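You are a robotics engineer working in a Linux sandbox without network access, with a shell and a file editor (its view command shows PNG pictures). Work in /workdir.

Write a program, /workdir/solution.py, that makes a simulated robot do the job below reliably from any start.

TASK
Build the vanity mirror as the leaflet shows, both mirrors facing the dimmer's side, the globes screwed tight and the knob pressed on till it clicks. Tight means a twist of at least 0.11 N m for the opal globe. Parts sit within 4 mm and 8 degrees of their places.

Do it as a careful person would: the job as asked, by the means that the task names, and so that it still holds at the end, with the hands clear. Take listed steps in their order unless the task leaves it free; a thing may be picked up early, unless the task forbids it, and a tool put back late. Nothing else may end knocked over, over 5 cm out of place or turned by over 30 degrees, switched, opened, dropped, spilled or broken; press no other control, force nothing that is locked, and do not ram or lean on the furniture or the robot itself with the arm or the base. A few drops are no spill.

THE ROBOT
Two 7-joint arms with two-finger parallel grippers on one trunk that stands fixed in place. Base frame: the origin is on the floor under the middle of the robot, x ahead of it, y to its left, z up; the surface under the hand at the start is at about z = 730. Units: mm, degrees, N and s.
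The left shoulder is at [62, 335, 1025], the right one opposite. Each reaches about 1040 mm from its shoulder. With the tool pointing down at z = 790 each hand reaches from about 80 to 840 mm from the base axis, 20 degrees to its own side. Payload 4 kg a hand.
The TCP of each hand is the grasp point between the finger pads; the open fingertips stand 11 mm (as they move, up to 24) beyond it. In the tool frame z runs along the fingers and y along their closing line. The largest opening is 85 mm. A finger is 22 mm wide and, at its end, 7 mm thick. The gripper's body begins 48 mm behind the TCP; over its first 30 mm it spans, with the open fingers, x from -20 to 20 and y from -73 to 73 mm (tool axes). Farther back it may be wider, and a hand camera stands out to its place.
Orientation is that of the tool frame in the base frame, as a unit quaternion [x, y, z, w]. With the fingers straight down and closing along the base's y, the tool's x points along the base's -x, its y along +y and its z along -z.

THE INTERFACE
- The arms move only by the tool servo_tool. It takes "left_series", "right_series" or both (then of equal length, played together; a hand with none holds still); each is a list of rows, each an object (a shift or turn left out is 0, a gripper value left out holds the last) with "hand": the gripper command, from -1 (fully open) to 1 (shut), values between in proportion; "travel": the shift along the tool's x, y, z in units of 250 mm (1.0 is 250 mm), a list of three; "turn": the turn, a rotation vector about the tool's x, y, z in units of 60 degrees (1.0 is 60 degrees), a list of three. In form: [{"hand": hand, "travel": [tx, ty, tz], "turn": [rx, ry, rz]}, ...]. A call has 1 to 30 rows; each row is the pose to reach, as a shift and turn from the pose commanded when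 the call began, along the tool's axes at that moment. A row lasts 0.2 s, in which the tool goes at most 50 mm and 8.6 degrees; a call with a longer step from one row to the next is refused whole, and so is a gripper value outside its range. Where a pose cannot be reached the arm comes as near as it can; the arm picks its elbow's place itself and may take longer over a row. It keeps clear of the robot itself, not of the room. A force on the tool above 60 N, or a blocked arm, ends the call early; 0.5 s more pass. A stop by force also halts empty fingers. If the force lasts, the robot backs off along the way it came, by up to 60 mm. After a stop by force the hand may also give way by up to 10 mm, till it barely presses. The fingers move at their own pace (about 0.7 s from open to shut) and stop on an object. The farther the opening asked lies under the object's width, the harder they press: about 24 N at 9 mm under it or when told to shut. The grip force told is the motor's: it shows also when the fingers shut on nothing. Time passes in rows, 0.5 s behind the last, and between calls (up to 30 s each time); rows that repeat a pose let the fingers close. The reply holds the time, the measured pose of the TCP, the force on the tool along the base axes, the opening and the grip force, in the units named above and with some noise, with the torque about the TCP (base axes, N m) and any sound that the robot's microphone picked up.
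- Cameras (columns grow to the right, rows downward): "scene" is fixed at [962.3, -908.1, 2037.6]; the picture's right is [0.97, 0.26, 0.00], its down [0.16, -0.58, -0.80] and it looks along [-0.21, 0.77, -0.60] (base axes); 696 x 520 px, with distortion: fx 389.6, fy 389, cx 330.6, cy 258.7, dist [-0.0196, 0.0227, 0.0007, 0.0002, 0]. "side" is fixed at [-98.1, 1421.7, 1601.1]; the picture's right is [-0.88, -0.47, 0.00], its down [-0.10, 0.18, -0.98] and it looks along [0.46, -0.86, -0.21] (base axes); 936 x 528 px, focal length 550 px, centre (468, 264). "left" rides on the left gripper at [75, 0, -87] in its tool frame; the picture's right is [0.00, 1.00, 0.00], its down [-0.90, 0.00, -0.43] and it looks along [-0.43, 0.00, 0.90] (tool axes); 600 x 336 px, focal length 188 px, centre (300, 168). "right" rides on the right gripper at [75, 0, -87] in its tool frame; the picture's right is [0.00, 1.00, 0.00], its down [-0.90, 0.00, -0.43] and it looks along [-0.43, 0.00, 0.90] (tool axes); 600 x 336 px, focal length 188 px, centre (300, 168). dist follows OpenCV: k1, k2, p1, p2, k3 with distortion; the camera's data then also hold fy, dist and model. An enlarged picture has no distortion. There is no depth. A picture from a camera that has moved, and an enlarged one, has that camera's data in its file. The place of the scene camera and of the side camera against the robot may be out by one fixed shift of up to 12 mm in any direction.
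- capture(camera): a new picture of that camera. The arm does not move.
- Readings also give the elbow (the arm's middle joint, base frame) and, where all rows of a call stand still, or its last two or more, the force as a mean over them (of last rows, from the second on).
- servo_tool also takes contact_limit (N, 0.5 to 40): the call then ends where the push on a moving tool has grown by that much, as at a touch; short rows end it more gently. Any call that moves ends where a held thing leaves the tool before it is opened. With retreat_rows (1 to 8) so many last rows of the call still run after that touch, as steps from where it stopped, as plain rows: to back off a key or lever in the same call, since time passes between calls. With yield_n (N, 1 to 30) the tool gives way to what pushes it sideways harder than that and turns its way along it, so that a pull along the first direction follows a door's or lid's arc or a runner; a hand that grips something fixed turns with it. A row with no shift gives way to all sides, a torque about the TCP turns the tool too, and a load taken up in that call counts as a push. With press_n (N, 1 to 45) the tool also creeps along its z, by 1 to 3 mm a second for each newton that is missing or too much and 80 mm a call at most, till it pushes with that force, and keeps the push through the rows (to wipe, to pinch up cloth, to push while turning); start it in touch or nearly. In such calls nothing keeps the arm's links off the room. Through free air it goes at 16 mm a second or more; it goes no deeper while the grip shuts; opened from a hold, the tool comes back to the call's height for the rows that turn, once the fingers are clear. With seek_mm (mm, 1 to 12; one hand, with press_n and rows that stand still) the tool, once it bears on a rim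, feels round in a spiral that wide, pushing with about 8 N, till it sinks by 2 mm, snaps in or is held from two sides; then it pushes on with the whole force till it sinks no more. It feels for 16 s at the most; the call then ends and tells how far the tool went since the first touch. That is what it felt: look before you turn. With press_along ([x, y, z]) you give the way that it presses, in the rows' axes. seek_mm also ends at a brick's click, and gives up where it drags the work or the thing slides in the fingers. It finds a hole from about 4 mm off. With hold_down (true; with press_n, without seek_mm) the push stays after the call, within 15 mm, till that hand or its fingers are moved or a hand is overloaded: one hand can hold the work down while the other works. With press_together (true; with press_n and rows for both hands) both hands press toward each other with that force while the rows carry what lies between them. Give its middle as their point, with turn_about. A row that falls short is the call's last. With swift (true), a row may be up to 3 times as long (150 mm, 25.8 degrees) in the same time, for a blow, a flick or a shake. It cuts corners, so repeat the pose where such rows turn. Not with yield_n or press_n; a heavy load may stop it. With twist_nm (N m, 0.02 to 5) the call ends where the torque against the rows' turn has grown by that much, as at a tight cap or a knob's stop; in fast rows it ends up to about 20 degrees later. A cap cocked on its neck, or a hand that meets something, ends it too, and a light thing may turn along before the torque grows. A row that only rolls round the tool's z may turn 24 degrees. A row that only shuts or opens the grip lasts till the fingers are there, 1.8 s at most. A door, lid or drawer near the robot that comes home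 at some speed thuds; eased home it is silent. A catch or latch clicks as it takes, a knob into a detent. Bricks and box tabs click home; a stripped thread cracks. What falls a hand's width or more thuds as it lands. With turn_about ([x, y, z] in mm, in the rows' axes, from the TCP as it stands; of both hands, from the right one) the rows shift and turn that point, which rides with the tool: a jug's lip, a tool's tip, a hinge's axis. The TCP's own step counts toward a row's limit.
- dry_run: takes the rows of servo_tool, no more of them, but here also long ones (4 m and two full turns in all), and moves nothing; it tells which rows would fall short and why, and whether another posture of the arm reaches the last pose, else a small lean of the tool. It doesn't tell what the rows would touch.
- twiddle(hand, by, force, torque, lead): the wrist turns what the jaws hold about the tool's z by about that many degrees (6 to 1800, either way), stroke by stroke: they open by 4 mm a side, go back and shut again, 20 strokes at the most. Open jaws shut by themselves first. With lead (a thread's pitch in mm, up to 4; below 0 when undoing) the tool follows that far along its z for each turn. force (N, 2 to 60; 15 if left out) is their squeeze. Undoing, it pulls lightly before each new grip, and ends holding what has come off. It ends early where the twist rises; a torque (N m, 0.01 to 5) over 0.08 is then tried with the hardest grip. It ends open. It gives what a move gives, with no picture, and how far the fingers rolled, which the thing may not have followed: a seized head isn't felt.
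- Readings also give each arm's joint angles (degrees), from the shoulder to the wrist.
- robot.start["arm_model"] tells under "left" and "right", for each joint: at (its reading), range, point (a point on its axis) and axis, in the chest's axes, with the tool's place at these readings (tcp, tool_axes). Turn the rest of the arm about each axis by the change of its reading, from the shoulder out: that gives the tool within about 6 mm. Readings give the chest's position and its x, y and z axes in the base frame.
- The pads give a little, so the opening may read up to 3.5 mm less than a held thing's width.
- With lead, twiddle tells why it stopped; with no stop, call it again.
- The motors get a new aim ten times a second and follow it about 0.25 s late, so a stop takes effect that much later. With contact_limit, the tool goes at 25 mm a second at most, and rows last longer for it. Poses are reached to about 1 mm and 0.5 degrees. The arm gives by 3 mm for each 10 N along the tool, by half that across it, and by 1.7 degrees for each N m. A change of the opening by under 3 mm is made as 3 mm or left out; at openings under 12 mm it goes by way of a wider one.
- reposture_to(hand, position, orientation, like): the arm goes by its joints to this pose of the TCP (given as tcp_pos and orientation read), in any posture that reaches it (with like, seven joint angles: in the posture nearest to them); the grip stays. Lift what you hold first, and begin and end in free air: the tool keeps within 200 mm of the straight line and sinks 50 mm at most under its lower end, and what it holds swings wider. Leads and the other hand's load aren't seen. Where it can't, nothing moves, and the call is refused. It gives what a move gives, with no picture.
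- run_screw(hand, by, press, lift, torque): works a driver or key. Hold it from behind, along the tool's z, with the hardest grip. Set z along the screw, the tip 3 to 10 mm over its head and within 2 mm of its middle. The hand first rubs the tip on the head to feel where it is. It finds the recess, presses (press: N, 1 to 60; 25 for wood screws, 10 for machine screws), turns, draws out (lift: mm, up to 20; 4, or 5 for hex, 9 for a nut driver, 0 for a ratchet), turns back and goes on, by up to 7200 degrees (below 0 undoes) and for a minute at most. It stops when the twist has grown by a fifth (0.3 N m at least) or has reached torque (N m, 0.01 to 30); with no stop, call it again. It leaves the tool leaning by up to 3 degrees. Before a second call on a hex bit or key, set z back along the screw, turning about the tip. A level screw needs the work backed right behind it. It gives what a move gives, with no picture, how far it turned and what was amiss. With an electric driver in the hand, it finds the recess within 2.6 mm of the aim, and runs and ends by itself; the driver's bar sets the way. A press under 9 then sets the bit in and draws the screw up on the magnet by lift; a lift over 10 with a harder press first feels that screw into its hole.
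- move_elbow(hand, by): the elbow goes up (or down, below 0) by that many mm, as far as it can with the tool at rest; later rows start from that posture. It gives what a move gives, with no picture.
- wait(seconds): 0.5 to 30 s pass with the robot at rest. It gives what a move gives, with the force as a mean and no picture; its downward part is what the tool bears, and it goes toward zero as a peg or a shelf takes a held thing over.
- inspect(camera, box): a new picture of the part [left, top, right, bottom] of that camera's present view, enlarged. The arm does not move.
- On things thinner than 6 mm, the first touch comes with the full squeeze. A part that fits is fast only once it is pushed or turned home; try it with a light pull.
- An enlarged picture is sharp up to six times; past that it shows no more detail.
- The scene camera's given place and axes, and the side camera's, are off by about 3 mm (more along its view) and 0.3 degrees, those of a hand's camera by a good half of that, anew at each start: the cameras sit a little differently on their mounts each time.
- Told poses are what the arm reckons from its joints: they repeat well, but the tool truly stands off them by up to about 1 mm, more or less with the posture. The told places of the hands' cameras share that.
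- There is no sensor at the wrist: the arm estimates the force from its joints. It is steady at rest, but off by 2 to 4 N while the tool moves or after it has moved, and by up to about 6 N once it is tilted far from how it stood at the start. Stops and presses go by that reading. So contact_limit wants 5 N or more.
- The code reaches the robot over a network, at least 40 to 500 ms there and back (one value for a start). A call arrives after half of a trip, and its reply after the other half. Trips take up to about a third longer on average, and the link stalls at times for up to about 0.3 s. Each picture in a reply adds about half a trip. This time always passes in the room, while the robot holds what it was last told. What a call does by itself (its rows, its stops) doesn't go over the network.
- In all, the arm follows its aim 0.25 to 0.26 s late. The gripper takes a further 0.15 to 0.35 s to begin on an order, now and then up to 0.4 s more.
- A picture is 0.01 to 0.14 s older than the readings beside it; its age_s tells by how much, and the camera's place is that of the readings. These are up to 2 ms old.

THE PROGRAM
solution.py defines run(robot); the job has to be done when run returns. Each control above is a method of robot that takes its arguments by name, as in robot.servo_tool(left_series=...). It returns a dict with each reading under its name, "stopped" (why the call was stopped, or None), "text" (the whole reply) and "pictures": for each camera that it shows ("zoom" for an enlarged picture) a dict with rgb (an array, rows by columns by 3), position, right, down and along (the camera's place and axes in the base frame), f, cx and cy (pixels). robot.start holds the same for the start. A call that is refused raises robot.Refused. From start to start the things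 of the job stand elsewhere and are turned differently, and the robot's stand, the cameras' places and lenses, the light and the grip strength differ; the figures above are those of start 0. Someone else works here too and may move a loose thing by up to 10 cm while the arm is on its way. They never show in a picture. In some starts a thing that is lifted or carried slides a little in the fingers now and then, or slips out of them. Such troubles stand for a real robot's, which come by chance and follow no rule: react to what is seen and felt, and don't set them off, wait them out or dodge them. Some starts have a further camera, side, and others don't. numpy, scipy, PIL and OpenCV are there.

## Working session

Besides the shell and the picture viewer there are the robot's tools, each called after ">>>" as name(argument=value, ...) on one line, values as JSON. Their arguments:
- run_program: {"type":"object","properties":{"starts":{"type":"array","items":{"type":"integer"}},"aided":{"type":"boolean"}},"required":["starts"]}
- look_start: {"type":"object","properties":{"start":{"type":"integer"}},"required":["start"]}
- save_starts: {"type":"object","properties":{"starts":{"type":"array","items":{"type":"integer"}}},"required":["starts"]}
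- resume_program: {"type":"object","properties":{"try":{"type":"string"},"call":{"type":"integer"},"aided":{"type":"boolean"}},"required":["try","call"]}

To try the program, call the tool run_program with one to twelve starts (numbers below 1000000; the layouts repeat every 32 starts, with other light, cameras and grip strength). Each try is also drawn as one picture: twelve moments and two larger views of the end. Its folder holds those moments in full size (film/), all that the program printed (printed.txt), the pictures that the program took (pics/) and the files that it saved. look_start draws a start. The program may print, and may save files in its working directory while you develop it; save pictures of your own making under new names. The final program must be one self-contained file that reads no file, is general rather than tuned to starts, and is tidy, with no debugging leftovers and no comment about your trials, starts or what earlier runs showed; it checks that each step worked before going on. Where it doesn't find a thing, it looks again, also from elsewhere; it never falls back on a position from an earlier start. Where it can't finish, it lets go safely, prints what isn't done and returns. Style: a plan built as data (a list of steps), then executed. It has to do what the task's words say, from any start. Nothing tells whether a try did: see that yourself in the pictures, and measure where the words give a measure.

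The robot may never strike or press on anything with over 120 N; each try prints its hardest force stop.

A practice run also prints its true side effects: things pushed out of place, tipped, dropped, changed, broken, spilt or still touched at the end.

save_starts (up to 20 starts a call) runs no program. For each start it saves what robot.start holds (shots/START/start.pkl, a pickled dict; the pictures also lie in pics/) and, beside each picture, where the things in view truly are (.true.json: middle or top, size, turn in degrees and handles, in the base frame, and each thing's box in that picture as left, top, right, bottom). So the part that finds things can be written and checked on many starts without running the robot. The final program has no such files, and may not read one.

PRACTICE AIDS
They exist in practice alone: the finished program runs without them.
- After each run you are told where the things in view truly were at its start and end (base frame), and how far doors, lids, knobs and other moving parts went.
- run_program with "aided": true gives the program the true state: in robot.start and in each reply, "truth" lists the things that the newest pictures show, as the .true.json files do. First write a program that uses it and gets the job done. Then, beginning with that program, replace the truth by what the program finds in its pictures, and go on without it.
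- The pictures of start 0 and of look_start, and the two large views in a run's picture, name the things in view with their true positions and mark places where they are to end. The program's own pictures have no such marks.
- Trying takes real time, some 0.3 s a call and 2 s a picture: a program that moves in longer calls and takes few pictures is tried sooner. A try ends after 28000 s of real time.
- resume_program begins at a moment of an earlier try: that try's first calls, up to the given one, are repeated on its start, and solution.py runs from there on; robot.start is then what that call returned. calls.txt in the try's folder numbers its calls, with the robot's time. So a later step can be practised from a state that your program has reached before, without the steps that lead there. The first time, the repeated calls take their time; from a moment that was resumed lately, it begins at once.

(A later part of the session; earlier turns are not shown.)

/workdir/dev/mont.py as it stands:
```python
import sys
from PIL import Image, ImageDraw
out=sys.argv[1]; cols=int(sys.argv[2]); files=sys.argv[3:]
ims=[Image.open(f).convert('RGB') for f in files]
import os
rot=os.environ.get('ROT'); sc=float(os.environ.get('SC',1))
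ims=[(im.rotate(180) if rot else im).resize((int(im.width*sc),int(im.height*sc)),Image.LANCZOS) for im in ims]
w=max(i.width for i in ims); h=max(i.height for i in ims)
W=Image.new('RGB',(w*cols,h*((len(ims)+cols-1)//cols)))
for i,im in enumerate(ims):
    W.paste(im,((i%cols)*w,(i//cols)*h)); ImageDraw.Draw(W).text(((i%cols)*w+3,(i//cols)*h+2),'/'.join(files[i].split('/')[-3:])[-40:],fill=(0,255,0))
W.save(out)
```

>>> resume_program(try="007_start0", call=154, aided=true)

```text
start 0: the program ran to its end; ended at 457 s after 79 calls; force stops 0; side effects: none; picture: runs/008_start0/film.png
truly, at the start (base frame, mm): vanity mirror base middle [510.0, 30.0, 756.0], turned 5.0 degrees; grooved post middle [411.0, 336.0, 822.0], turned -91.0 degrees; grooved post middle [410.0, 266.0, 822.0], turned 179.0 degrees; mirror panel middle [566.0, 349.0, 804.0], turned -91.0 degrees; light bar middle [684.0, -278.0, 751.0], turned 54.0 degrees; round magnifier middle [338.0, -305.0, 777.0], turned 100.0 degrees; opal globe middle [444.0, -284.0, 750.0], turned -165.0 degrees; opal globe middle [346.0, -89.0, 750.0], turned -143.0 degrees; opal globe middle [332.0, -172.0, 750.0], turned 169.0 degrees; opal globe middle [412.0, -360.0, 750.0], turned -67.0 degrees; dimmer knob middle [441.0, -105.0, 745.0], turned 76.0 degrees; oak magnifier rest middle [403.0, -248.0, 747.0], turned -91.0 degrees; purple work mat middle [492.0, 70.0, 733.0], turned -91.0 degrees; oak globe rest middle [513.0, -220.0, 745.0], turned -91.0 degrees; oak post rest middle [410.0, 301.0, 748.0], turned -91.0 degrees; vanity mirror leaflet middle [790.0, 69.0, 863.0], turned -89.0 degrees
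truly, at the end (base frame, mm): vanity mirror base middle [511.0, 30.0, 756.0], turned 5.0 degrees; grooved post middle [609.0, 61.0, 825.0], turned -175.0 degrees; grooved post middle [410.0, 43.0, 825.0], turned 5.0 degrees; mirror panel middle [510.0, 52.0, 829.0], turned 5.0 degrees; light bar middle [509.0, 53.0, 910.0], turned 5.0 degrees; round magnifier middle [459.0, -5.0, 791.0], turned 5.0 degrees; opal globe middle [404.0, 43.0, 941.0], turned 35.0 degrees; opal globe middle [346.0, -89.0, 750.0], turned -143.0 degrees; opal globe middle [332.0, -172.0, 750.0], turned 172.0 degrees; opal globe middle [411.0, -360.0, 750.0], turned -70.0 degrees; dimmer knob middle [569.0, 5.0, 775.0], turned -166.0 degrees; purple work mat middle [492.0, 70.0, 733.0], turned -91.0 degrees; oak globe rest middle [513.0, -220.0, 745.0], turned -91.0 degrees; vanity mirror leaflet middle [790.0, 69.0, 863.0], turned -89.0 degrees; oak magnifier rest middle [403.0, -247.0, 747.0], turned -90.0 degrees; oak post rest middle [410.0, 302.0, 748.0], turned -91.0 degrees
he torque asked for {'fingers rolled': 2.0, 'strokes': 2}
     opal globe [404.0, 42.0, 941.0] 35.0 0
tw0.25 t 369.9 [403.0, 43.6, 958.6] F [-0.5, 0.5, -0.2] T [-0.1, -0.13, -0.04] w 51.3 0.1 stop the twist at the wrist rose to the torque asked for {'fingers rolled': 2.0, 'strokes': 2}
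     opal globe [404.0, 43.0, 941.0] 34.0 0
grip t 385.4 [339.4, -304.6, 795.8] F [0.3, -1.5, -0.2] T [0.28, 0.09, 0.04] w 51.6 24.0 stop None {}
     round magnifier [338.0, -304.0, 837.0] 100.0 0
     round magnifier [338.0, -305.0, 837.0] 100.0 0
     round magnifier [458.0, -5.0, 812.0] 5.0 0
touch t 399.5 [458.8, -6.6, 809.8] F [-0.1, -0.9, -1.5] T [0.22, 0.07, 0.05] w 51.6 23.5 stop stopped in row 13 (right hand): the force on the tool changed by as much as was asked; the commanded pose now lies on the row's line, as far along as the tool got {}
     round magnifier [459.0, -5.0, 791.0] 5.0 0
press t 402.7 [459.0, -6.1, 809.6] F [-1.5, -0.9, 10.7] T [0.17, 0.17, 0.07] w 51.6 23.5 stop None {}
     round magnifier [459.0, -5.0, 791.0] 5.0 0
SHORT t 406.7 [462.1, -48.5, 893.1] F [-1.0, 0.7, -1.6] T [-0.12, 0.0, -0.1] w 70.5 0.1 stop None {}
     round magnifier [459.0, -5.0, 791.0] 5.0 0
grip t 422.5 [433.3, -102.1, 766.1] F [-0.6, -0.6, 0.0] T [0.12, -0.19, -0.04] w 25.5 23.5 stop None {}
     dimmer knob [441.0, -105.0, 805.0] 76.0 0
     dimmer knob [568.0, 5.0, 790.0] -169.0 0
touch t 440.1 [569.6, -2.4, 797.7] F [0.3, 0.7, -0.5] T [-0.1, 0.13, 0.06] w 25.5 23.4 stop stopped in row 10 (right hand): the force on the tool changed by as much as was asked; the commanded pose now lies on the row's line, as far along as the tool got {}
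     dimmer knob [569.0, 5.0, 777.0] -169.0 0
press t 443.4 [569.8, -2.3, 797.5] F [-2.5, -0.3, 8.1] T [-0.07, 0.19, 0.07] w 25.5 24.3 stop None {}
     dimmer knob [569.0, 5.0, 776.0] -169.0 0
press t 446.2 [569.7, -2.3, 797.3] F [-2.6, -0.9, 12.2] T [-0.03, 0.23, 0.09] w 25.5 23.4 stop None {}
     dimmer knob [569.0, 5.0, 776.0] -169.0 0
press t 449.1 [569.5, -2.2, 794.4] F [-5.4, -2.7, 16.0] T [0.11, 0.33, 0.07] w 25.5 24.0 stop None {'heard': 'snap'}
     dimmer knob [569.0, 5.0, 775.0] -167.0 0
press t 451.8 [569.6, -1.7, 791.7] F [-8.2, -5.5, 23.8] T [0.09, 0.42, 0.09] w 25.5 23.7 stop None {}
     dimmer knob [569.0, 5.0, 775.0] -166.0 0
SHORT t 455.8 [571.3, -27.9, 830.5] F [0.1, -0.1, -1.4] T [0.11, 0.09, -0.03] w 44.7 0.0 stop None {}
     vanity mirror base [511.0, 30.0, 756.0] 5.0 0
     dimmer knob [569.0, 5.0, 775.0] -166.0 0
```

```bash
cd /workdir/runs/008_start0; head -12 printed.txt | cut -c1-300; ROT=1 SC=0.8 python3 ../../dev/mont.py ../../pics/m1.png 3 t?.png
```

```text
tw0.17 t 343.9 [403.4, 43.3, 957.3] F [-0.2, -0.9, -0.6] T [0.0, 0.0, 0.14] w 51.9 0.1 stop the twist at the wrist rose to the torque asked for {'fingers rolled': 2.0, 'strokes': 2}
     opal globe [404.0, 43.0, 941.0] 35.0 0
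tw0.2 t 357.0 [403.2, 42.9, 957.8] F [-0.5, -0.3, -0.9] T [0.0, -0.09, 0.04] w 52.5 0.0 stop the twist at the wrist rose to the torque asked for {'fingers rolled': 2.0, 'strokes': 2}
     opal globe [404.0, 42.0, 941.0] 35.0 0
tw0.25 t 369.9 [403.0, 43.6, 958.6] F [-0.5, 0.5, -0.2] T [-0.1, -0.13, -0.04] w 51.3 0.1 stop the twist at the wrist rose to the torque asked for {'fingers rolled': 2.0, 'strokes': 2}
     opal globe [404.0, 43.0, 941.0] 34.0 0
grip t 385.4 [339.4, -304.6, 795.8] F [0.3, -1.5, -0.2] T [0.28, 0.09, 0.04] w 51.6 24.0 stop None {}
     round magnifier [338.0, -304.0, 837.0] 100.0 0
     round magnifier [338.0, -305.0, 837.0] 100.0 0
     round magnifier [458.0, -5.0, 812.0] 5.0 0
touch t 399.5 [458.8, -6.6, 809.8] F [-0.1, -0.9, -1.5] T [0.22, 0.07, 0.05] w 51.6 23.5 stop stopped in row 13 (right hand): the force on the tool changed by as much as was asked; the commanded pose now lies on the row's line, as far along as the tool got {}
     round magnifier [459.0, -5.0, 791.0] 5.0 0
```

View /workdir/pics/m1.png

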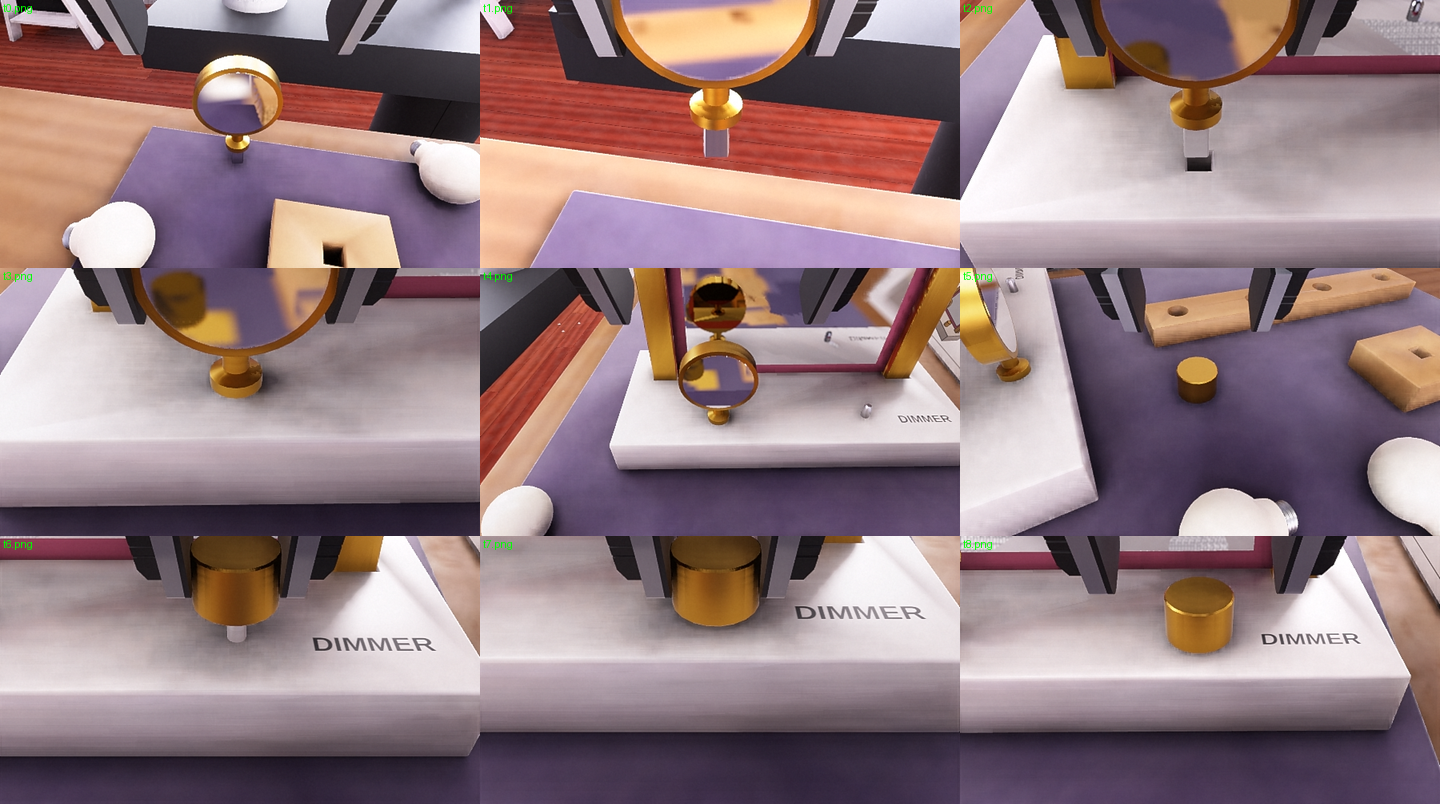

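```bash
mkdir -p /workdir/src; cd /workdir
cat > src/a_geometry.py <<'E'
"""Builds the vanity mirror: posts, mirror panel, light bar, globes, magnifier and dimmer knob.

Parts are found by their colours in the hand cameras and measured by fitting the edges of a model.
For each part a grasp is chosen that is free and within reach both where it lies and where it goes;
the part is measured again in the fingers, set in by touch and checked by eye.
Lengths are in mm, angles in degrees and poses are 4 x 4 matrices in the base frame.
"""
import itertools
from dataclasses import dataclass

import cv2
import numpy as np
from numpy.linalg import inv, norm
from scipy.spatial import ConvexHull
from scipy.spatial.transform import Rotation

# ---------------------------------------------------------------- geometry

X, Y, Z = np.eye(3)
HAND_DOWN = np.diag([-1.0, 1.0, -1.0])


class Trouble(Exception):
    """A step did not go as expected; it may be tried anew."""


class Fatal(Exception):
    """The job cannot be finished."""


def unit(v):
    v = np.asarray(v, float)
    return v / np.maximum(norm(v, axis=-1, keepdims=True), 1e-9)


def wrap(degrees):
    return (degrees + 180.0) % 360.0 - 180.0


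def angle(u, v):
    return np.degrees(np.arccos(np.clip(np.sum(unit(u) * unit(v), axis=-1), -1.0, 1.0)))


def heading(v):
    return np.degrees(np.arctan2(v[1], v[0]))


def bearing(degrees):
    return np.array([np.cos(np.radians(degrees)), np.sin(np.radians(degrees)), 0.0])


def rotation(vector):
    return cv2.Rodrigues(np.radians(np.asarray(vector, float)))[0]


def rotation_vector(matrix):
    return Rotation.from_matrix(matrix).as_rotvec(degrees=True)


def swing(u, v):
    """The shortest rotation vector that takes direction u to direction v."""
    return unit(np.cross(u, v)) * angle(u, v)


def frame(position=(0.0, 0.0, 0.0), axes=np.eye(3)):
    pose = np.eye(4)
    pose[:3, :3], pose[:3, 3] = axes, position
    return pose


def level(x, y, z, yaw=0.0):
    return frame((x, y, z), rotation(Z * yaw))


def shifted(pose, shift):
    return frame(pose[:3, 3] + shift, pose[:3, :3])


def carried(pose, points):
    return np.asarray(points, float) @ pose[:3, :3].T + pose[:3, 3]


def local(pose, points):
    return (points - pose[:3, 3]) @ pose[:3, :3]


def apart(a, b):
    """Distance and angle between two poses."""
    return norm(a[:3, 3] - b[:3, 3]), norm(rotation_vector(a[:3, :3].T @ b[:3, :3]))


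def box_distance(points, boxes):
    """Least signed distance from any of the points to any of the boxes (rows of low and high corners)."""
    if len(points) == 0:
        return np.inf
    gap = np.maximum(boxes[:, None, 0] - points, points - boxes[:, None, 1])
    deepest = gap.max(axis=2).min()
    return deepest if deepest < 0 else np.sqrt((np.maximum(gap, 0.0) ** 2).sum(axis=2).min())


def block(x, y, z):
    return np.array(list(itertools.product(x, y, z)), float)


def ring(radius, z, x=0.0, y=0.0, count=32):
    turn = np.linspace(0.0, 2 * np.pi, count, endpoint=False)
    return np.stack([x + radius * np.cos(turn), y + radius * np.sin(turn), np.full(count, float(z))], axis=1)


def lathe(profile, x=0.0, y=0.0, count=32):
    return np.vstack([ring(radius, z, x, y, count) for radius, z in profile])


def rectangle(half_x, half_y, z, x=0.0, y=0.0):
    return np.array([(x + i * half_x, y + j * half_y, z) for i, j in ((-1, -1), (1, -1), (1, 1), (-1, 1))], float)

E
cat > src/b_shapes.py <<'E'

# ---------------------------------------------------------------- shapes of the things

class Solid:
    """A convex piece of one colour, with its faces and edges."""

    def __init__(self, points, tone=None):
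        hull = ConvexHull(points)
        self.tone = tone
        self.corners = hull.points[hull.vertices]
        self.centre = self.corners.mean(axis=0)
        self.radius = norm(self.corners - self.centre, axis=1).max()
        self.planes = np.unique(hull.equations.round(5), axis=0)
        self.triangles = hull.points[hull.simplices]
        face, corner = np.nonzero(hull.neighbors > np.arange(len(hull.neighbors))[:, None])
        normals = np.stack([hull.equations[face, :3], hull.equations[hull.neighbors[face, corner], :3]], axis=1)
        ends = np.stack([self.triangles[face, (corner + 1) % 3], self.triangles[face, (corner + 2) % 3]], axis=1)
        fold = angle(normals[:, 0], normals[:, 1])
        self.ends, self.normals, self.sharp = ends[fold > 1], normals[fold > 1], fold[fold > 1] > 50

    def edges(self, eye):
        """The edges seen from the eye, and which of them are the outline."""
        facing = np.einsum("ijk,ik->ij", self.normals, eye - self.ends[:, 0]) > 0
        outline = facing[:, 0] != facing[:, 1]
        seen = outline | (facing[:, 0] & self.sharp)
        return self.ends[seen], outline[seen]

    def hides(self, eye, points, skin=0.4):
        """Which of the points lie in this piece or behind it."""
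        rays = eye - points
        along = np.clip(np.sum((self.centre - points) * rays, axis=1) / np.sum(rays * rays, axis=1), 0, 1)
        hidden = norm(points + along[:, None] * rays - self.centre, axis=1) < self.radius
        height = points[hidden] @ self.planes[:, :3].T + self.planes[:, 3] + skin
        rate = rays[hidden] @ self.planes[:, :3].T
        crossing = -height / np.where(np.abs(rate) < 1e-9, 1e-9, rate)
        enter = np.where(rate < -1e-9, crossing, 0.0).max(axis=1, initial=0.0)
        leave = np.where(rate >= -1e-9, crossing, 1.0).min(axis=1, initial=1.0)
        hidden[hidden] = enter < leave
        return hidden

    def skin(self, spacing):
        """Points all over the surface, about so far apart."""
        points = [self.corners]
        for a, b, c in self.triangles:
            count = int(max(norm(b - a), norm(c - a), norm(c - b)) / spacing * 1.5) + 1
            u, v = np.mgrid[:count + 1, :count + 1].reshape(2, -1, 1) / count
            points.append((a + u * (b - a) + v * (c - a))[(u + v)[:, 0] < 1.001])
        points = np.vstack(points)
        return points[np.unique(np.round(points / spacing), axis=0, return_index=True)[1]]


class Shape:
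    """Solids, and marks: closed lines drawn on a face, each with the direction that it is seen from."""

    def __init__(self, name, solids, marks=(), spacing=5.0, round_=False):
        self.name, self.solids, self.marks, self.round = name, solids, marks, round_
        self.skin = np.vstack([solid.skin(spacing) for solid in solids])
        self.box = np.array([self.skin.min(axis=0), self.skin.max(axis=0)])
        self.corners = block(*self.box.T)
        self.centre = self.box.mean(axis=0)
        self.radius = norm(self.skin - self.centre, axis=1).max()


@dataclass(eq=False)
class Thing:
    shape: Shape
    pose: np.ndarray
    seat: np.ndarray = None

    @property
    def centre(self):
        return carried(self.pose, self.shape.centre)


def upright(points, y):
    """Points of the x-y plane stood up in the x-z plane."""
    return np.stack([points[:, 0], np.full(len(points), float(y)), points[:, 1]], axis=1)


TABLE_Z, MAT_Z = 730.0, 736.0
LAMP_PLACES = (-105.0, -35.0, 35.0, 105.0)

# The base's origin is the middle of its top; the dimmer's side is -y, and so are the mirrors' faces.
BASE = Shape("base", [Solid(block((-130, 130), (-55, 55), (-30, 0)), "white"),
                      Solid(lathe([(3, 0), (3, 11)], 55, -30, 16))],
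             [(rectangle(10.5, 10.5, 0, x, 22), Z) for x in (-100, 100)] + [(rectangle(4.3, 4.3, 0, -55, -30), Z)], 7)
# The post's groove faces +x.
POST = Shape("post", [Solid(block((-10, 10), (-10, 10), (0, 150)), "brass"),
                      Solid(lathe([(4, 150), (4, 158), (3, 160.6), (1, 162)], -2, 0, 16))],
             [(rectangle(3, 3.5, 150, 7, 0), Z),
              (np.array([(10, -3.5, 22), (10, 3.5, 22), (10, 3.5, 150), (10, -3.5, 150)], float), X)])
PANEL = Shape("mirror panel", [Solid(block((-95, 95), (-3, 3), (0, 127)), "pink")],
              [(upright(rectangle(81, 53.5, 0, 0, 63.5), -3), -Y)], 7)
BAR = Shape("light bar", [Solid(block((-130, 130), (-17, 17), (0, 20)), "white")]
            + [Solid(lathe([(11, 20), (11, 32)], x, 0, 24), "brass") for x in LAMP_PLACES],
            [(ring(7.7, 32, x, 0, 16), Z) for x in LAMP_PLACES], 6)
GLOBE = Shape("globe", [Solid(lathe([(18 * np.sin(t), 18 * np.cos(t)) for t in np.radians(np.arange(5, 150, 10))]), "white"),
                        Solid(lathe([(11.5, -13.5), (9.6, -23)]), "white"),
                        Solid(lathe([(6.7, -23), (6.7, -31.5), (4.5, -34)], count=16))], round_=True)
MAGNIFIER = Shape("magnifier", [Solid(np.vstack([upright(ring(26, 0, count=40), y) for y in (-6, 6)]), "brass"),
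                                Solid(lathe([(3, -25.5), (3, -34)], count=12), "brass"),
                                Solid(lathe([(3, -33.5), (8, -36.5), (8, -40)], count=20), "brass"),
                                Solid(block((-4, 4), (-4, 4), (-56, -40)))],
                  [(upright(ring(23, 0), -6), -Y)])
KNOB = Shape("knob", [Solid(lathe([(13, 0), (13, 18)]), "brass")], round_=True)

MAT = Shape("mat", [Solid(block((-170, 170), (-450, 450), (-6, 0)), "purple")], spacing=100)
LEAFLET = Shape("leaflet", [Solid(np.array([(x, y, z) for x, z in ((0, 0), (134, 265), (140, 262), (193, 0))
                                            for y in (-210, 210)], float), "white")], spacing=12)
POST_REST = Shape("post rest", [Solid(block((-30, 30), (-60, 60), (0, 25)), "oak")], spacing=7)
PANEL_REST = Shape("panel rest", [Solid(block((-20, 20), (-60, 60), (0, 22)), "oak")], spacing=7)
GLOBE_REST = Shape("globe rest", [Solid(block((-20, 20), (-130, 130), (0, 18)), "oak")],
                   [(ring(7.3, 18, 0, y, 16), Z) for y in LAMP_PLACES])
MAGNIFIER_REST = Shape("magnifier rest", [Solid(block((-25, 25), (-30, 30), (0, 22)), "oak")],
                       [(rectangle(4.8, 4.8, 22), Z)])


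def fingertip(opening):
    """How far the fingertips stand beyond the TCP; the linkage swings them forward as they close."""
    return 57.5 * np.sqrt(1 - ((opening / 2 - 5.65) / 57.5) ** 2) - 33.0


def hand_boxes(opening):
    """The +y half of the hand and wrist as boxes in the tool frame; the first two are the finger."""
    tip, pad = fingertip(opening), opening / 2
    return np.array([[(-11, pad, tip - 38), (11, pad + 7, tip)],
                     [(-11, pad + 7, tip - 45), (11, pad + 13, tip - 6)],
                     [(-20, pad, tip - 55), (20, pad + 33, tip - 37)],
                     [(-20, pad / 2, -50), (20, pad / 2 + 53, tip - 55)],
                     [(-20, 0, -100), (20, 73, -45)],
                     [(-38, 0, -150), (38, 44, -100)],
                     [(-57, 0, -126), (-30, 25, -84)],
                     [(38, 0, -128), (101, 16, -83)],
                     [(30, 0, -175), (83, 49, -146)],
                     [(-46, 0, -360), (46, 46, -150)]], float)

E
cat > src/e_arm.py <<'E'

# ---------------------------------------------------------------- arms

class Link:
    """The robot's controls, remembering the newest readings and the sounds heard."""

    def __init__(self, robot):
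        self.robot, self.readings, self.sounds = robot, robot.start, []

    def call(self, control, **arguments):
        try:
            reply = getattr(self.robot, control)(**arguments)
        except self.robot.Refused as refusal:
            raise Trouble(f"{control} was refused: {refusal}") from refusal
        if "left_tcp_pos" in reply:
            self.readings = reply
        if reply.get("heard"):
            self.sounds.append(str(reply["heard"]))
        return reply


def lean_and_yaw(axes):
    """Splits a tool orientation into its lean from straight down and its turn about the vertical."""
    lean = swing(-Z, axes[:, 2])
    return lean, heading((rotation(-lean) @ axes @ HAND_DOWN)[:, 0])


def tool_axes(lean, yaw):
    return rotation(lean) @ rotation(Z * yaw) @ HAND_DOWN


class Arm:
    STEP_MM, STEP_DEGREES, ROWS = 42.0, 8.0, 20
    FULL_OPENING = 85.2
    CAMERA = frame((75.0, 0.0, -87.0), np.array([Y, unit((-0.9026, 0, -0.4305)), unit((-0.4305, 0, 0.9026))]).T)

    def __init__(self, link, side):
        self.link, self.side = link, side
        start = link.robot.start
        model = start["arm_model"][side]
        joints = np.array(model["point"], float)
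        shoulder = np.array([joints[0, 0], joints[0, 1], joints[1, 2]])
        self.shoulder = np.array(start["chest position"]) + shoulder @ np.array(start["chest axes"])
        self.upper, self.fore = norm(joints[3] - shoulder), norm(joints[5] - joints[3])
        self.hand = norm(model["tcp"] - joints[5])
        self.roll_sign = np.sign(np.dot(model["axis"][6], model["tool_axes"][2]))
        self.outward = np.sign(self.shoulder[1])
        self.aim, self.trust = self.pose, 3
        self.asked = self.opening
        self.mount = np.eye(4)
        self.load = self.in_hand = None

    def reading(self, name):
        return self.link.readings[f"{self.side}_{name}"]

    @property
    def pose(self):
        return frame(self.reading("tcp_pos"), Rotation.from_quat(self.reading("orientation")).as_matrix())

    @property
    def opening(self):
        return float(np.clip(self.reading("gripper_width"), 0.0, self.FULL_OPENING))

    def posture(self, poses):
        """Shoulder-to-wrist distance, wrist bend, wrist roll, elbow and wrist, with the elbow up."""
        along = poses[..., :3, 2]
        wrist = poses[..., :3, 3] - self.hand * along
        span = norm(wrist - self.shoulder, axis=-1, keepdims=True)
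        line = (wrist - self.shoulder) / span
        ahead = np.minimum((self.upper ** 2 - self.fore ** 2 + span ** 2) / (2 * span), self.upper)
        elbow = self.shoulder + ahead * line + np.sqrt(self.upper ** 2 - ahead ** 2) * unit(Z - line[..., 2:] * line)
        forearm = unit(wrist - elbow)
        roll = np.degrees(np.arctan2(-np.sum(forearm * poses[..., :3, 1], axis=-1),
                                     np.sum(forearm * poses[..., :3, 0], axis=-1)))
        return span[..., 0], angle(forearm, along), roll, elbow, wrist

    def comfort(self, poses, any_roll=False):
        """Roughly the degrees left to the nearest joint limit or singular posture; below 0 is out of reach."""
        span, bend, roll, _, wrist = self.posture(poses)
        margins = [(self.upper + self.fore - 6 - span) / 2, (span - 290) / 2, 110 - bend, bend - 15,
                   (wrist[..., 0] - 170) / 2, (norm((wrist - self.shoulder)[..., :2], axis=-1) - 190) / 2]
        return np.min(margins if any_roll else margins + [165 - np.abs(roll)], axis=0)

    def reachable(self, pose):
        """The pose, drawn in toward the shoulder as far as it is beyond reach."""
        offset = self.posture(pose)[4] - self.shoulder
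        limit = np.sqrt(max((self.upper + self.fore - 20) ** 2 - offset[2] ** 2, 0.0))
        return shifted(pose, -unit(offset * (1, 1, 0)) * max(norm(offset[:2]) - limit, 0.0))

    def path(self, waypoints):
        """Row poses from the present aim through the waypoints, turning the way that the wrist allows."""
        roll = self.roll_sign * self.reading("joint angles")[6]
        poses, start = [], self.aim
        for goal in waypoints:
            (lean_a, yaw_a), (lean_b, yaw_b) = lean_and_yaw(start[:3, :3]), lean_and_yaw(goal[:3, :3])
            roll_b = self.posture(goal)[2]
            turn = (roll - roll_b) + wrap(yaw_b - yaw_a - (roll - roll_b))
            shift = goal[:3, 3] - start[:3, 3]
            count = int(max(norm(shift) / self.STEP_MM, np.hypot(turn, norm(lean_b - lean_a)) * 1.15 / self.STEP_DEGREES)) + 1
            poses += [frame(start[:3, 3] + t * shift, tool_axes(lean_a + t * (lean_b - lean_a), yaw_a + t * turn))
                      for t in np.arange(1, count + 1) / count]
            start, roll = goal, roll_b
        return np.array(poses)

    def rows(self, poses):
        grip = float(np.clip(1 - 2 * self.asked / self.FULL_OPENING, -1, 1))
        steps = [inv(self.aim) @ pose for pose in poses]
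        return {f"{self.side}_series": [{"hand": grip, "travel": (step[:3, 3] / 250).tolist(),
                                         "turn": (rotation_vector(step[:3, :3]) / 60).tolist()} for step in steps]}

    def send(self, poses, **options):
        """Plays rows and keeps track of the commanded pose, which a stop or a press leaves uncertain."""
        reply = self.link.call("servo_tool", **self.rows(poses), **options)
        self.aim = poses[-1]
        distance, turn = apart(self.aim, self.pose)
        if reply["stopped"] or "press_n" in options or distance > 3 or turn > 2:
            self.forget_aim()
        elif self.trust < 3 and not options:
            self.trust += 1
            error = inv(self.aim) @ self.pose
            self.aim = self.aim @ frame(error[:3, 3] / self.trust, rotation(rotation_vector(error[:3, :3]) / self.trust))
        return reply

    def forget_aim(self):
        self.aim, self.trust = self.pose, 0

    def follow(self, poses):
        """Moves through free air and checks that the tool got there."""
        for first in range(0, len(poses), self.ROWS):
            rows = list(poses[first:first + self.ROWS])
            if norm(rows[0][:3, 3] - self.aim[:3, 3]) > 48 or apart(rows[0], self.aim)[1] > 8.4:
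                rows = self.line(rows[0]) + rows[1:]
            unsure = self.trust == 0
            reply = self.send(rows[:30])
            distance, turn = apart(rows[-1], self.pose)
            if reply["stopped"] or distance > (30 if unsure else 12) or turn > 8:
                raise Trouble(f"the {self.side} hand did not get through: {reply['stopped'] or 'it fell short'}")

    def line(self, goal, step=STEP_MM):
        shift, turn = goal[:3, 3] - self.aim[:3, 3], rotation_vector(goal[:3, :3] @ self.aim[:3, :3].T)
        count = int(max(norm(shift) / step, norm(turn) / min(self.STEP_DEGREES, step / 2))) + 1
        return [frame(self.aim[:3, 3] + t * shift, rotation(t * turn) @ self.aim[:3, :3])
                for t in np.arange(1, count + 1) / count]

    def move(self, goal, step=STEP_MM):
        self.follow(self.line(goal, step))

    def feel(self, goal, limit=6.0, step=2.5):
        """Moves in a line until the tool is there or touches something; tells whether it touched."""
        poses = self.line(goal, step)
        return any(self.send(poses[first:first + 30], contact_limit=limit)["stopped"]
                   for first in range(0, len(poses), 30))

    def press_down(self, force, rows=8, **options):
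        return self.send([self.aim] * rows, press_n=force, press_along=(-Z @ self.aim[:3, :3]).tolist(), **options)

    def fingers(self, opening):
        if abs(opening - self.asked) > 1:
            self.asked = opening
            trust = self.trust
            self.send([self.aim])
            self.trust = min(trust, self.trust)

E
cat > src/f_planning.py <<'E'

# ---------------------------------------------------------------- what stands where, and the room between

class World:
    def __init__(self):
        self.things, self.mat, self.base = [], None, None

    def all(self, shape):
        return [thing for thing in self.things if thing.shape is shape]

    def floor(self, points):
        """The height of the mat or the table under the points."""
        if self.mat is None:
            return np.full(np.shape(points)[:-1], MAT_Z)
        on_mat = np.all(np.abs(local(self.mat.pose, points)[..., :2]) < MAT.box[1, :2], axis=-1)
        return np.where(on_mat, MAT_Z, TABLE_Z)

    def set_base(self, pose):
        self.base.pose = pose
        for thing in self.things:
            if thing.seat is not None:
                thing.pose = pose @ thing.seat


class Room:
    """Tells how far a hand and its load are from the things around."""

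    FAR = 40.0

    def __init__(self, world, without=()):
        self.world = world
        things = [thing for thing in world.things if thing not in without]
        self.clouds = [carried(thing.pose, thing.shape.skin) for thing in things]
        self.centres = np.array([thing.centre for thing in things]).reshape(-1, 3)
        self.radii = np.array([thing.shape.radius for thing in things])

    def near(self, pose, box):
        """The points within FAR of a box that rides on the pose, in that pose's frame."""
        centres = local(pose, self.centres)
        close = norm(centres - np.clip(centres, *box), axis=1) < self.radii + self.FAR
        points = local(pose, np.vstack([self.clouds[i] for i in np.flatnonzero(close)] + [np.zeros((0, 3))]))
        return points[np.all((points > box[0] - self.FAR) & (points < box[1] + self.FAR), axis=1)]

    def over_floor(self, pose, corners):
        corners = carried(pose, corners)
        return (corners[:, 2] - self.world.floor(corners)).min()

    def round_hand(self, pose, opening):
        boxes = hand_boxes(opening)
        points = self.near(pose, np.array([(-57, -76, -360), (101, 76, 25)]))
        points[:, 1] = np.abs(points[:, 1])
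        return min(box_distance(points, boxes), self.FAR)

    def under_hand(self, pose, opening):
        """Height of the fingers, and of the rest of the hand, over the floor."""
        boxes = hand_boxes(opening)
        corners = [block(box[:, 0], (-box[1, 1], box[1, 1]), box[:, 2]) for box in boxes]
        return self.over_floor(pose, np.vstack(corners[:2])), self.over_floor(pose, np.vstack(corners[2:]))

    def round_part(self, pose, shape):
        return min(box_distance(self.near(pose, shape.box), shape.box[None]), self.FAR)

    def round_forearm(self, arm, pose):
        elbow, wrist = arm.posture(pose)[3:]
        axes = rotation(swing(Z, elbow - wrist))
        box = np.array([(-55.0, -55.0, 0.0), (55.0, 55.0, arm.fore)])
        return min(box_distance(self.near(frame(wrist, axes), box), box[None]), self.FAR)

    def round_arm(self, arm, pose, opening):
        gap = min(self.round_hand(pose, opening), self.round_forearm(arm, pose), *self.under_hand(pose, opening))
        if arm.load:
            held = pose @ arm.in_hand
            gap = min(gap, self.round_part(held, arm.load.shape), self.over_floor(held, arm.load.shape.skin))
        return gap


def route(world, arm, goal):
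    """Row poses to the goal: the lowest way over the things around that the arm can follow."""
    room = Room(world, [arm.load])
    ends = (arm.aim, goal)
    gaps = [room.round_arm(arm, pose, arm.opening) for pose in ends]
    ease = min(0.0, *(arm.comfort(pose, True) - 3 for pose in ends))
    lowest = max(pose[2, 3] for pose in ends)

    def raised(pose, height, lean_kept):
        lean, yaw = lean_and_yaw(pose[:3, :3])
        return arm.reachable(frame((*pose[:2, 3], height), tool_axes(lean * lean_kept, yaw)))

    def ways():
        yield [goal]
        for rise, inward, lean_kept in itertools.product((0, 50, 100, 150, 200, 260, 320), (0, 120), (1, 0)):
            if lowest + rise < 1220 or rise == 0:
                high = [raised(pose, lowest + rise, lean_kept) for pose in ends]
                yield [high[0], *[shifted(pose, -inward * X) for pose in high if inward and pose[0, 3] > 450], high[1], goal]

    best = (-np.inf, None)
    for way in ways():
        poses = arm.path(way)
        if arm.comfort(poses, True).min() < ease or np.abs(np.diff(arm.posture(poses)[2][2:])).max(initial=0) > 180:
            continue
        spare = np.inf
        checked = np.concatenate([poses, [shifted(b, (a - b)[:3, 3] / 2) for a, b in zip([arm.aim, *poses], poses)]])
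        for pose in checked:
            wanted = min(30.0, *(gap - 2 + 0.15 * norm(pose[:3, 3] - end[:3, 3]) for gap, end in zip(gaps, ends)))
            gap = room.round_arm(arm, pose, arm.opening)
            spare = min(spare, gap - wanted if gap > min(6.0, wanted) else -100.0)
            if spare <= best[0]:
                break
        if spare >= 0:
            return poses
        best = max(best, (spare, poses), key=lambda entry: entry[0])
    if best[0] > -25:
        return best[1]
    raise Trouble(f"no free way for the {arm.side} hand")

E
```

```text
(no output)
```

```bash
cd /workdir; cat > src/c_pictures.py <<'E'

# ---------------------------------------------------------------- pictures

class View:
    """A hand camera's picture. The camera's pose has the columns right, down and along."""

    def __init__(self, picture, arm):
        self.arm, self.tool, self.opening = arm, arm.pose, arm.opening
        self.rgb = picture["rgb"]
        self.f, self.middle = picture["f"], np.array([picture["cx"], picture["cy"]]) - 0.5
        axes = Rotation.from_matrix(np.array([picture[key] for key in ("right", "down", "along")]).T).as_matrix()
        self.on_tool = inv(self.tool) @ frame(picture["position"], axes)

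    @property
    def camera(self):
        return self.tool @ self.arm.mount @ self.on_tool

    def project(self, points, camera=None):
        seen = local(self.camera if camera is None else camera, points)
        depth = np.maximum(seen[..., 2:], 1.0)
        return self.middle + self.f * seen[..., :2] / depth, depth[..., 0]

E
cat >> src/f_planning.py <<'E'

def viewpoints(world, arms, points, distance, elevations, azimuths=range(0, 360, 30), subject=None):
    """Free and reachable tool poses from which a hand's camera sees the points, the best first."""
    middle = points.mean(axis=0)
    others = [thing for thing in world.things if thing is not subject and thing is not world.mat]
    found = []
    for (rank, elevation), azimuth in itertools.product(enumerate(elevations), azimuths):
        ray = rotation(np.cross(Z, bearing(azimuth)) * elevation) @ bearing(azimuth)
        axes = tool_axes(np.cross(bearing(azimuth), Z) * (80 - elevation), azimuth)
        eye = middle - distance * ray
        pose = frame(eye - axes @ Arm.CAMERA[:3, 3], axes)
        able = [arm for arm in arms if arm.comfort(pose) > 2]
        if not able:
            continue
        hidden = np.zeros(len(points), bool)
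        for thing in others:
            if norm(np.cross(thing.centre - middle, ray)) < thing.shape.radius + norm(points - middle, axis=1).max():
                for solid in thing.shape.solids:
                    hidden |= solid.hides(local(thing.pose, eye), local(thing.pose, points), 2.0)
        for arm in able:
            effort = norm(pose[:3, 3] - arm.aim[:3, 3]) / 20 + abs(arm.posture(pose)[2] - arm.posture(arm.aim)[2]) / 15
            found.append((15 * rank + 300 * hidden.mean() + effort + max(0, 12 - arm.comfort(pose)), arm, pose))
    room = Room(world, [arm.load for arm in arms])
    for _, arm, pose in sorted(found, key=lambda entry: entry[0]):
        if room.round_arm(arm, pose, Arm.FULL_OPENING if arm.load is None else arm.opening) > 20:
            yield arm, pose

E
cat > src/g_crew.py <<'E'

# ---------------------------------------------------------------- getting about and looking

class Crew:
    """The two arms; one works while the other waits at its own side."""

    def __init__(self, robot):
        self.link, self.world = Link(robot), World()
        self.arms = [Arm(self.link, side) for side in ("left", "right")]

    def other(self, arm):
        return self.arms[arm is self.arms[0]]

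    def park(self, arm):
        spot = np.array([330.0, arm.outward * 640.0, 1120.0])
        if norm(arm.aim[:3, 3] - spot) > 20:
            poses = [frame(spot, tool_axes(np.zeros(3), yaw)) for yaw in range(0, 360, 45)]
            roll = arm.posture(arm.aim)[2]
            arm.follow(route(self.world, arm, min((pose for pose in poses if arm.comfort(pose) > 10),
                                                  key=lambda pose: abs(arm.posture(pose)[2] - roll))))

    def go(self, arm, pose):
        self.park(self.other(arm))
        arm.follow(route(self.world, arm, pose))

    def picture(self, arm, points, border=12.0):
        """An enlarged picture that holds the points."""
        seen = local(arm.pose @ arm.mount @ Arm.CAMERA, points)
        start = self.link.robot.start["pictures"][arm.side]
        size = np.array(start["rgb"].shape[1::-1], float)
        depth = np.maximum(seen[:, 2:], 20.0)
        pixels, border = size / 2 + start["f"] * seen[:, :2] / depth, start["f"] * border / depth
        low, high = np.clip((pixels - border).min(axis=0), 0, size), np.clip((pixels + border).max(axis=0), 0, size)
        extent = size * max(1 / 6, *((high - low) / size))
        corner = np.clip((low + high - extent) / 2, 0, size - extent)
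        box = np.round([*corner, *(corner + extent)]).astype(int).tolist()
        return View(self.link.call("inspect", camera=arm.side, box=box)["pictures"]["zoom"], arm)

    def look(self, points, distance, elevations, azimuths=range(0, 360, 30), arms=None, subject=None, border=12.0):
        """Takes a hand to a place from which its camera sees the points, and takes a picture."""
        arms = arms or [arm for arm in self.arms if arm.load is None]
        for arm, pose in itertools.islice(viewpoints(self.world, arms, points, distance, elevations, azimuths, subject), 4):
            try:
                self.go(arm, pose)
            except Trouble:
                continue
            if arm.load is None:
                arm.fingers(Arm.FULL_OPENING)
            return self.picture(arm, points, border)
        return None

E
cat > dev/truth.py <<'E'
def truth_things(things):
    table={'vanity mirror base':(BASE,10,0),'grooved post':(POST,-81,0),'mirror panel':(PANEL,-63.5,0),'light bar':(BAR,-16,0),'round magnifier':(MAGNIFIER,15,0),
    'opal globe':(GLOBE,3,0),'dimmer knob':(KNOB,-9,0),'oak magnifier rest':(MAGNIFIER_REST,-11,90),'purple work mat':(MAT,3,90),'oak globe rest':(GLOBE_REST,-9,90),
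    'oak post rest':(POST_REST,-12,90),'oak mirror rest':(PANEL_REST,-11,90),'vanity mirror leaflet':(LEAFLET,-133,90)}
    out=[]
    for t in things:
        if t['name'] not in table: continue
        sh,dz,dy=table[t['name']]; c=t['centre']; T=level(c[0],c[1],c[2]+dz,t['yaw']+dy)
        if sh is LEAFLET: T=T@frame((-96.5,0,0))
        th=Thing(sh,T); th.raw=t; out.append(th)
    return out
E
cat > dev/collect.py <<'E'
import pickle, time
def run(robot):
    c=Crew(robot); w=c.world; t0=time.time()
    tr=robot.start['truth']; w.things=truth_things(tr if isinstance(tr,list) else tr['things'])
    w.mat=w.all(MAT)[0]; w.base=w.all(BASE)[0]
    if not w.all(LEAFLET): w.things.append(Thing(LEAFLET,w.mat.pose@frame((200,0,-6))))
    log=[]
    def keep(tag,v,th=None):
        if v is None: print('no view',tag); return
        log.append(dict(tag=tag,side=v.arm.side,tool=v.tool,opening=v.opening,rgb=v.rgb,f=v.f,middle=v.middle,on_tool=v.on_tool,thing=None if th is None else th.raw))
    for x,y in [(-100,-300),(130,-300),(100,-20),(-80,-20),(-80,280),(130,280)]:
        keep('survey',c.look(carried(w.mat.pose,rectangle(140,250,15,x,y)),430,(83,70,60),(0,180),border=10))
    for arm in c.arms:
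        used=[]
        for k in range(4):
            az=[a for a in range(0,360,30) if all(abs(wrap(a-u))>=60 for u in used)]
            v=c.look(carried(w.base.pose,BASE.corners),(290,250,290,250)[k],((80,65,50),(55,65,45))[k%2],az,[arm],w.base)
            keep('calib',v,w.base)
            if v: used.append(heading(-v.tool[:3,0]))
    for th in w.things:
        if th.shape in (POST,PANEL,BAR,GLOBE,MAGNIFIER,KNOB):
            pts=carried(th.pose,th.shape.corners) if th.shape is not GLOBE else th.pose[:3,3]+block((-24,24),(-24,24),(-15,18))
            d=170+th.shape.radius*0.7
            v=c.look(pts,d,(80,65,55),subject=th); keep('close',v,th)
            if v:
                a0=heading(-v.tool[:3,0])
                keep('close',c.look(pts,d,(55,65,45),[a for a in range(0,360,30) if 60<=abs(wrap(a-a0))<=120],subject=th),th)
    pickle.dump((log,[t.raw for t in w.things if hasattr(t,'raw')]),open('data.pkl','wb'))
    print('real',time.time()-t0,'cpu',time.process_time())
E
cat src/*.py dev/truth.py dev/collect.py > solution.py; time python3 -c "import solution"
```

```text
real	0m0.898s
user	0m0.719s
sys	0m0.125s
```

>>> run_program(starts=[8,15], aided=true)

```text
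start 8: the program ran to its end; ended at 151 s after 79 calls; force stops 0; side effects: none; picture: runs/009_start8/film.png
truly, at the start (base frame, mm): vanity mirror base middle [428.0, 103.0, 756.0], turned -174.0 degrees; grooved post middle [358.0, 355.0, 822.0], turned -89.0 degrees; grooved post middle [359.0, 285.0, 822.0], turned -179.0 degrees; mirror panel middle [513.0, 372.0, 804.0], turned -89.0 degrees; light bar middle [571.0, -197.0, 752.0], turned -89.0 degrees; round magnifier middle [676.0, -220.0, 737.0], turned -72.0 degrees; opal globe middle [360.0, -87.0, 750.0], turned -152.0 degrees; opal globe middle [354.0, -18.0, 750.0], turned 54.0 degrees; opal globe middle [587.0, -27.0, 750.0], turned 4.0 degrees; opal globe middle [432.0, -325.0, 750.0], turned 95.0 degrees; dimmer knob middle [424.0, -135.0, 745.0], turned -69.0 degrees; oak globe rest middle [476.0, -198.0, 745.0], turned -89.0 degrees; oak magnifier rest middle [367.0, -230.0, 747.0], turned -89.0 degrees; oak mirror rest middle [513.0, 372.0, 747.0], turned -89.0 degrees; purple work mat middle [447.0, 91.0, 733.0], turned -89.0 degrees; oak post rest middle [358.0, 320.0, 748.0], turned -89.0 degrees
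truly, at the end (base frame, mm): vanity mirror base middle [428.0, 103.0, 756.0], turned -174.0 degrees; grooved post middle [358.0, 355.0, 822.0], turned -89.0 degrees; grooved post middle [359.0, 285.0, 822.0], turned -179.0 degrees; mirror panel middle [513.0, 372.0, 804.0], turned -89.0 degrees; light bar middle [571.0, -197.0, 752.0], turned -89.0 degrees; round magnifier middle [676.0, -220.0, 737.0], turned -72.0 degrees; opal globe middle [360.0, -87.0, 750.0], turned -152.0 degrees; opal globe middle [354.0, -18.0, 750.0], turned 54.0 degrees; opal globe middle [587.0, -27.0, 750.0], turned 4.0 degrees; opal globe middle [432.0, -325.0, 750.0], turned 95.0 degrees; dimmer knob middle [424.0, -135.0, 745.0], turned -69.0 degrees; oak globe rest middle [476.0, -198.0, 745.0], turned -89.0 degrees; oak magnifier rest middle [367.0, -230.0, 747.0], turned -89.0 degrees; purple work mat middle [447.0, 91.0, 733.0], turned -89.0 degrees; vanity mirror leaflet middle [740.0, 65.0, 863.0], turned -90.0 degrees
real 48.11565685272217 cpu 2.494729958

start 15: the program ran to its end; ended at 147 s after 79 calls; force stops 0; side effects: none; picture: runs/009_start15/film.png
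truly, at the start (base frame, mm): vanity mirror base middle [501.0, 48.0, 756.0], turned -16.0 degrees; grooved post middle [445.0, 367.0, 822.0], turned -89.0 degrees; grooved post middle [447.0, 297.0, 822.0], turned -179.0 degrees; mirror panel middle [600.0, 386.0, 804.0], turned -89.0 degrees; light bar middle [663.0, -183.0, 752.0], turned -89.0 degrees; round magnifier middle [404.0, -73.0, 777.0], turned 14.0 degrees; opal globe middle [769.0, -143.0, 744.0], turned -95.0 degrees; opal globe middle [609.0, -264.0, 756.0], turned 41.0 degrees; opal globe middle [516.0, -338.0, 750.0], turned -122.0 degrees; opal globe middle [346.0, -141.0, 744.0], turned -76.0 degrees; dimmer knob middle [452.0, -138.0, 745.0], turned 151.0 degrees; purple work mat middle [536.0, 104.0, 733.0], turned -89.0 degrees; oak magnifier rest middle [458.0, -218.0, 747.0], turned -89.0 degrees; oak post rest middle [446.0, 332.0, 748.0], turned -89.0 degrees; oak globe rest middle [568.0, -185.0, 745.0], turned -89.0 degrees; oak mirror rest middle [600.0, 386.0, 747.0], turned -89.0 degrees
truly, at the end (base frame, mm): vanity mirror base middle [501.0, 48.0, 756.0], turned -16.0 degrees; grooved post middle [445.0, 367.0, 822.0], turned -89.0 degrees; grooved post middle [447.0, 297.0, 822.0], turned -179.0 degrees; mirror panel middle [600.0, 386.0, 804.0], turned -89.0 degrees; light bar middle [663.0, -183.0, 752.0], turned -89.0 degrees; round magnifier middle [404.0, -73.0, 777.0], turned 14.0 degrees; opal globe middle [769.0, -143.0, 744.0], turned -95.0 degrees; opal globe middle [609.0, -264.0, 756.0], turned 41.0 degrees; opal globe middle [516.0, -338.0, 750.0], turned -122.0 degrees; opal globe middle [346.0, -141.0, 744.0], turned -76.0 degrees; dimmer knob middle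 [452.0, -138.0, 745.0], turned 151.0 degrees; oak magnifier rest middle [458.0, -218.0, 747.0], turned -89.0 degrees; oak globe rest middle [568.0, -185.0, 745.0], turned -89.0 degrees; purple work mat middle [536.0, 104.0, 733.0], turned -89.0 degrees
real 47.07158899307251 cpu 2.411597755
```

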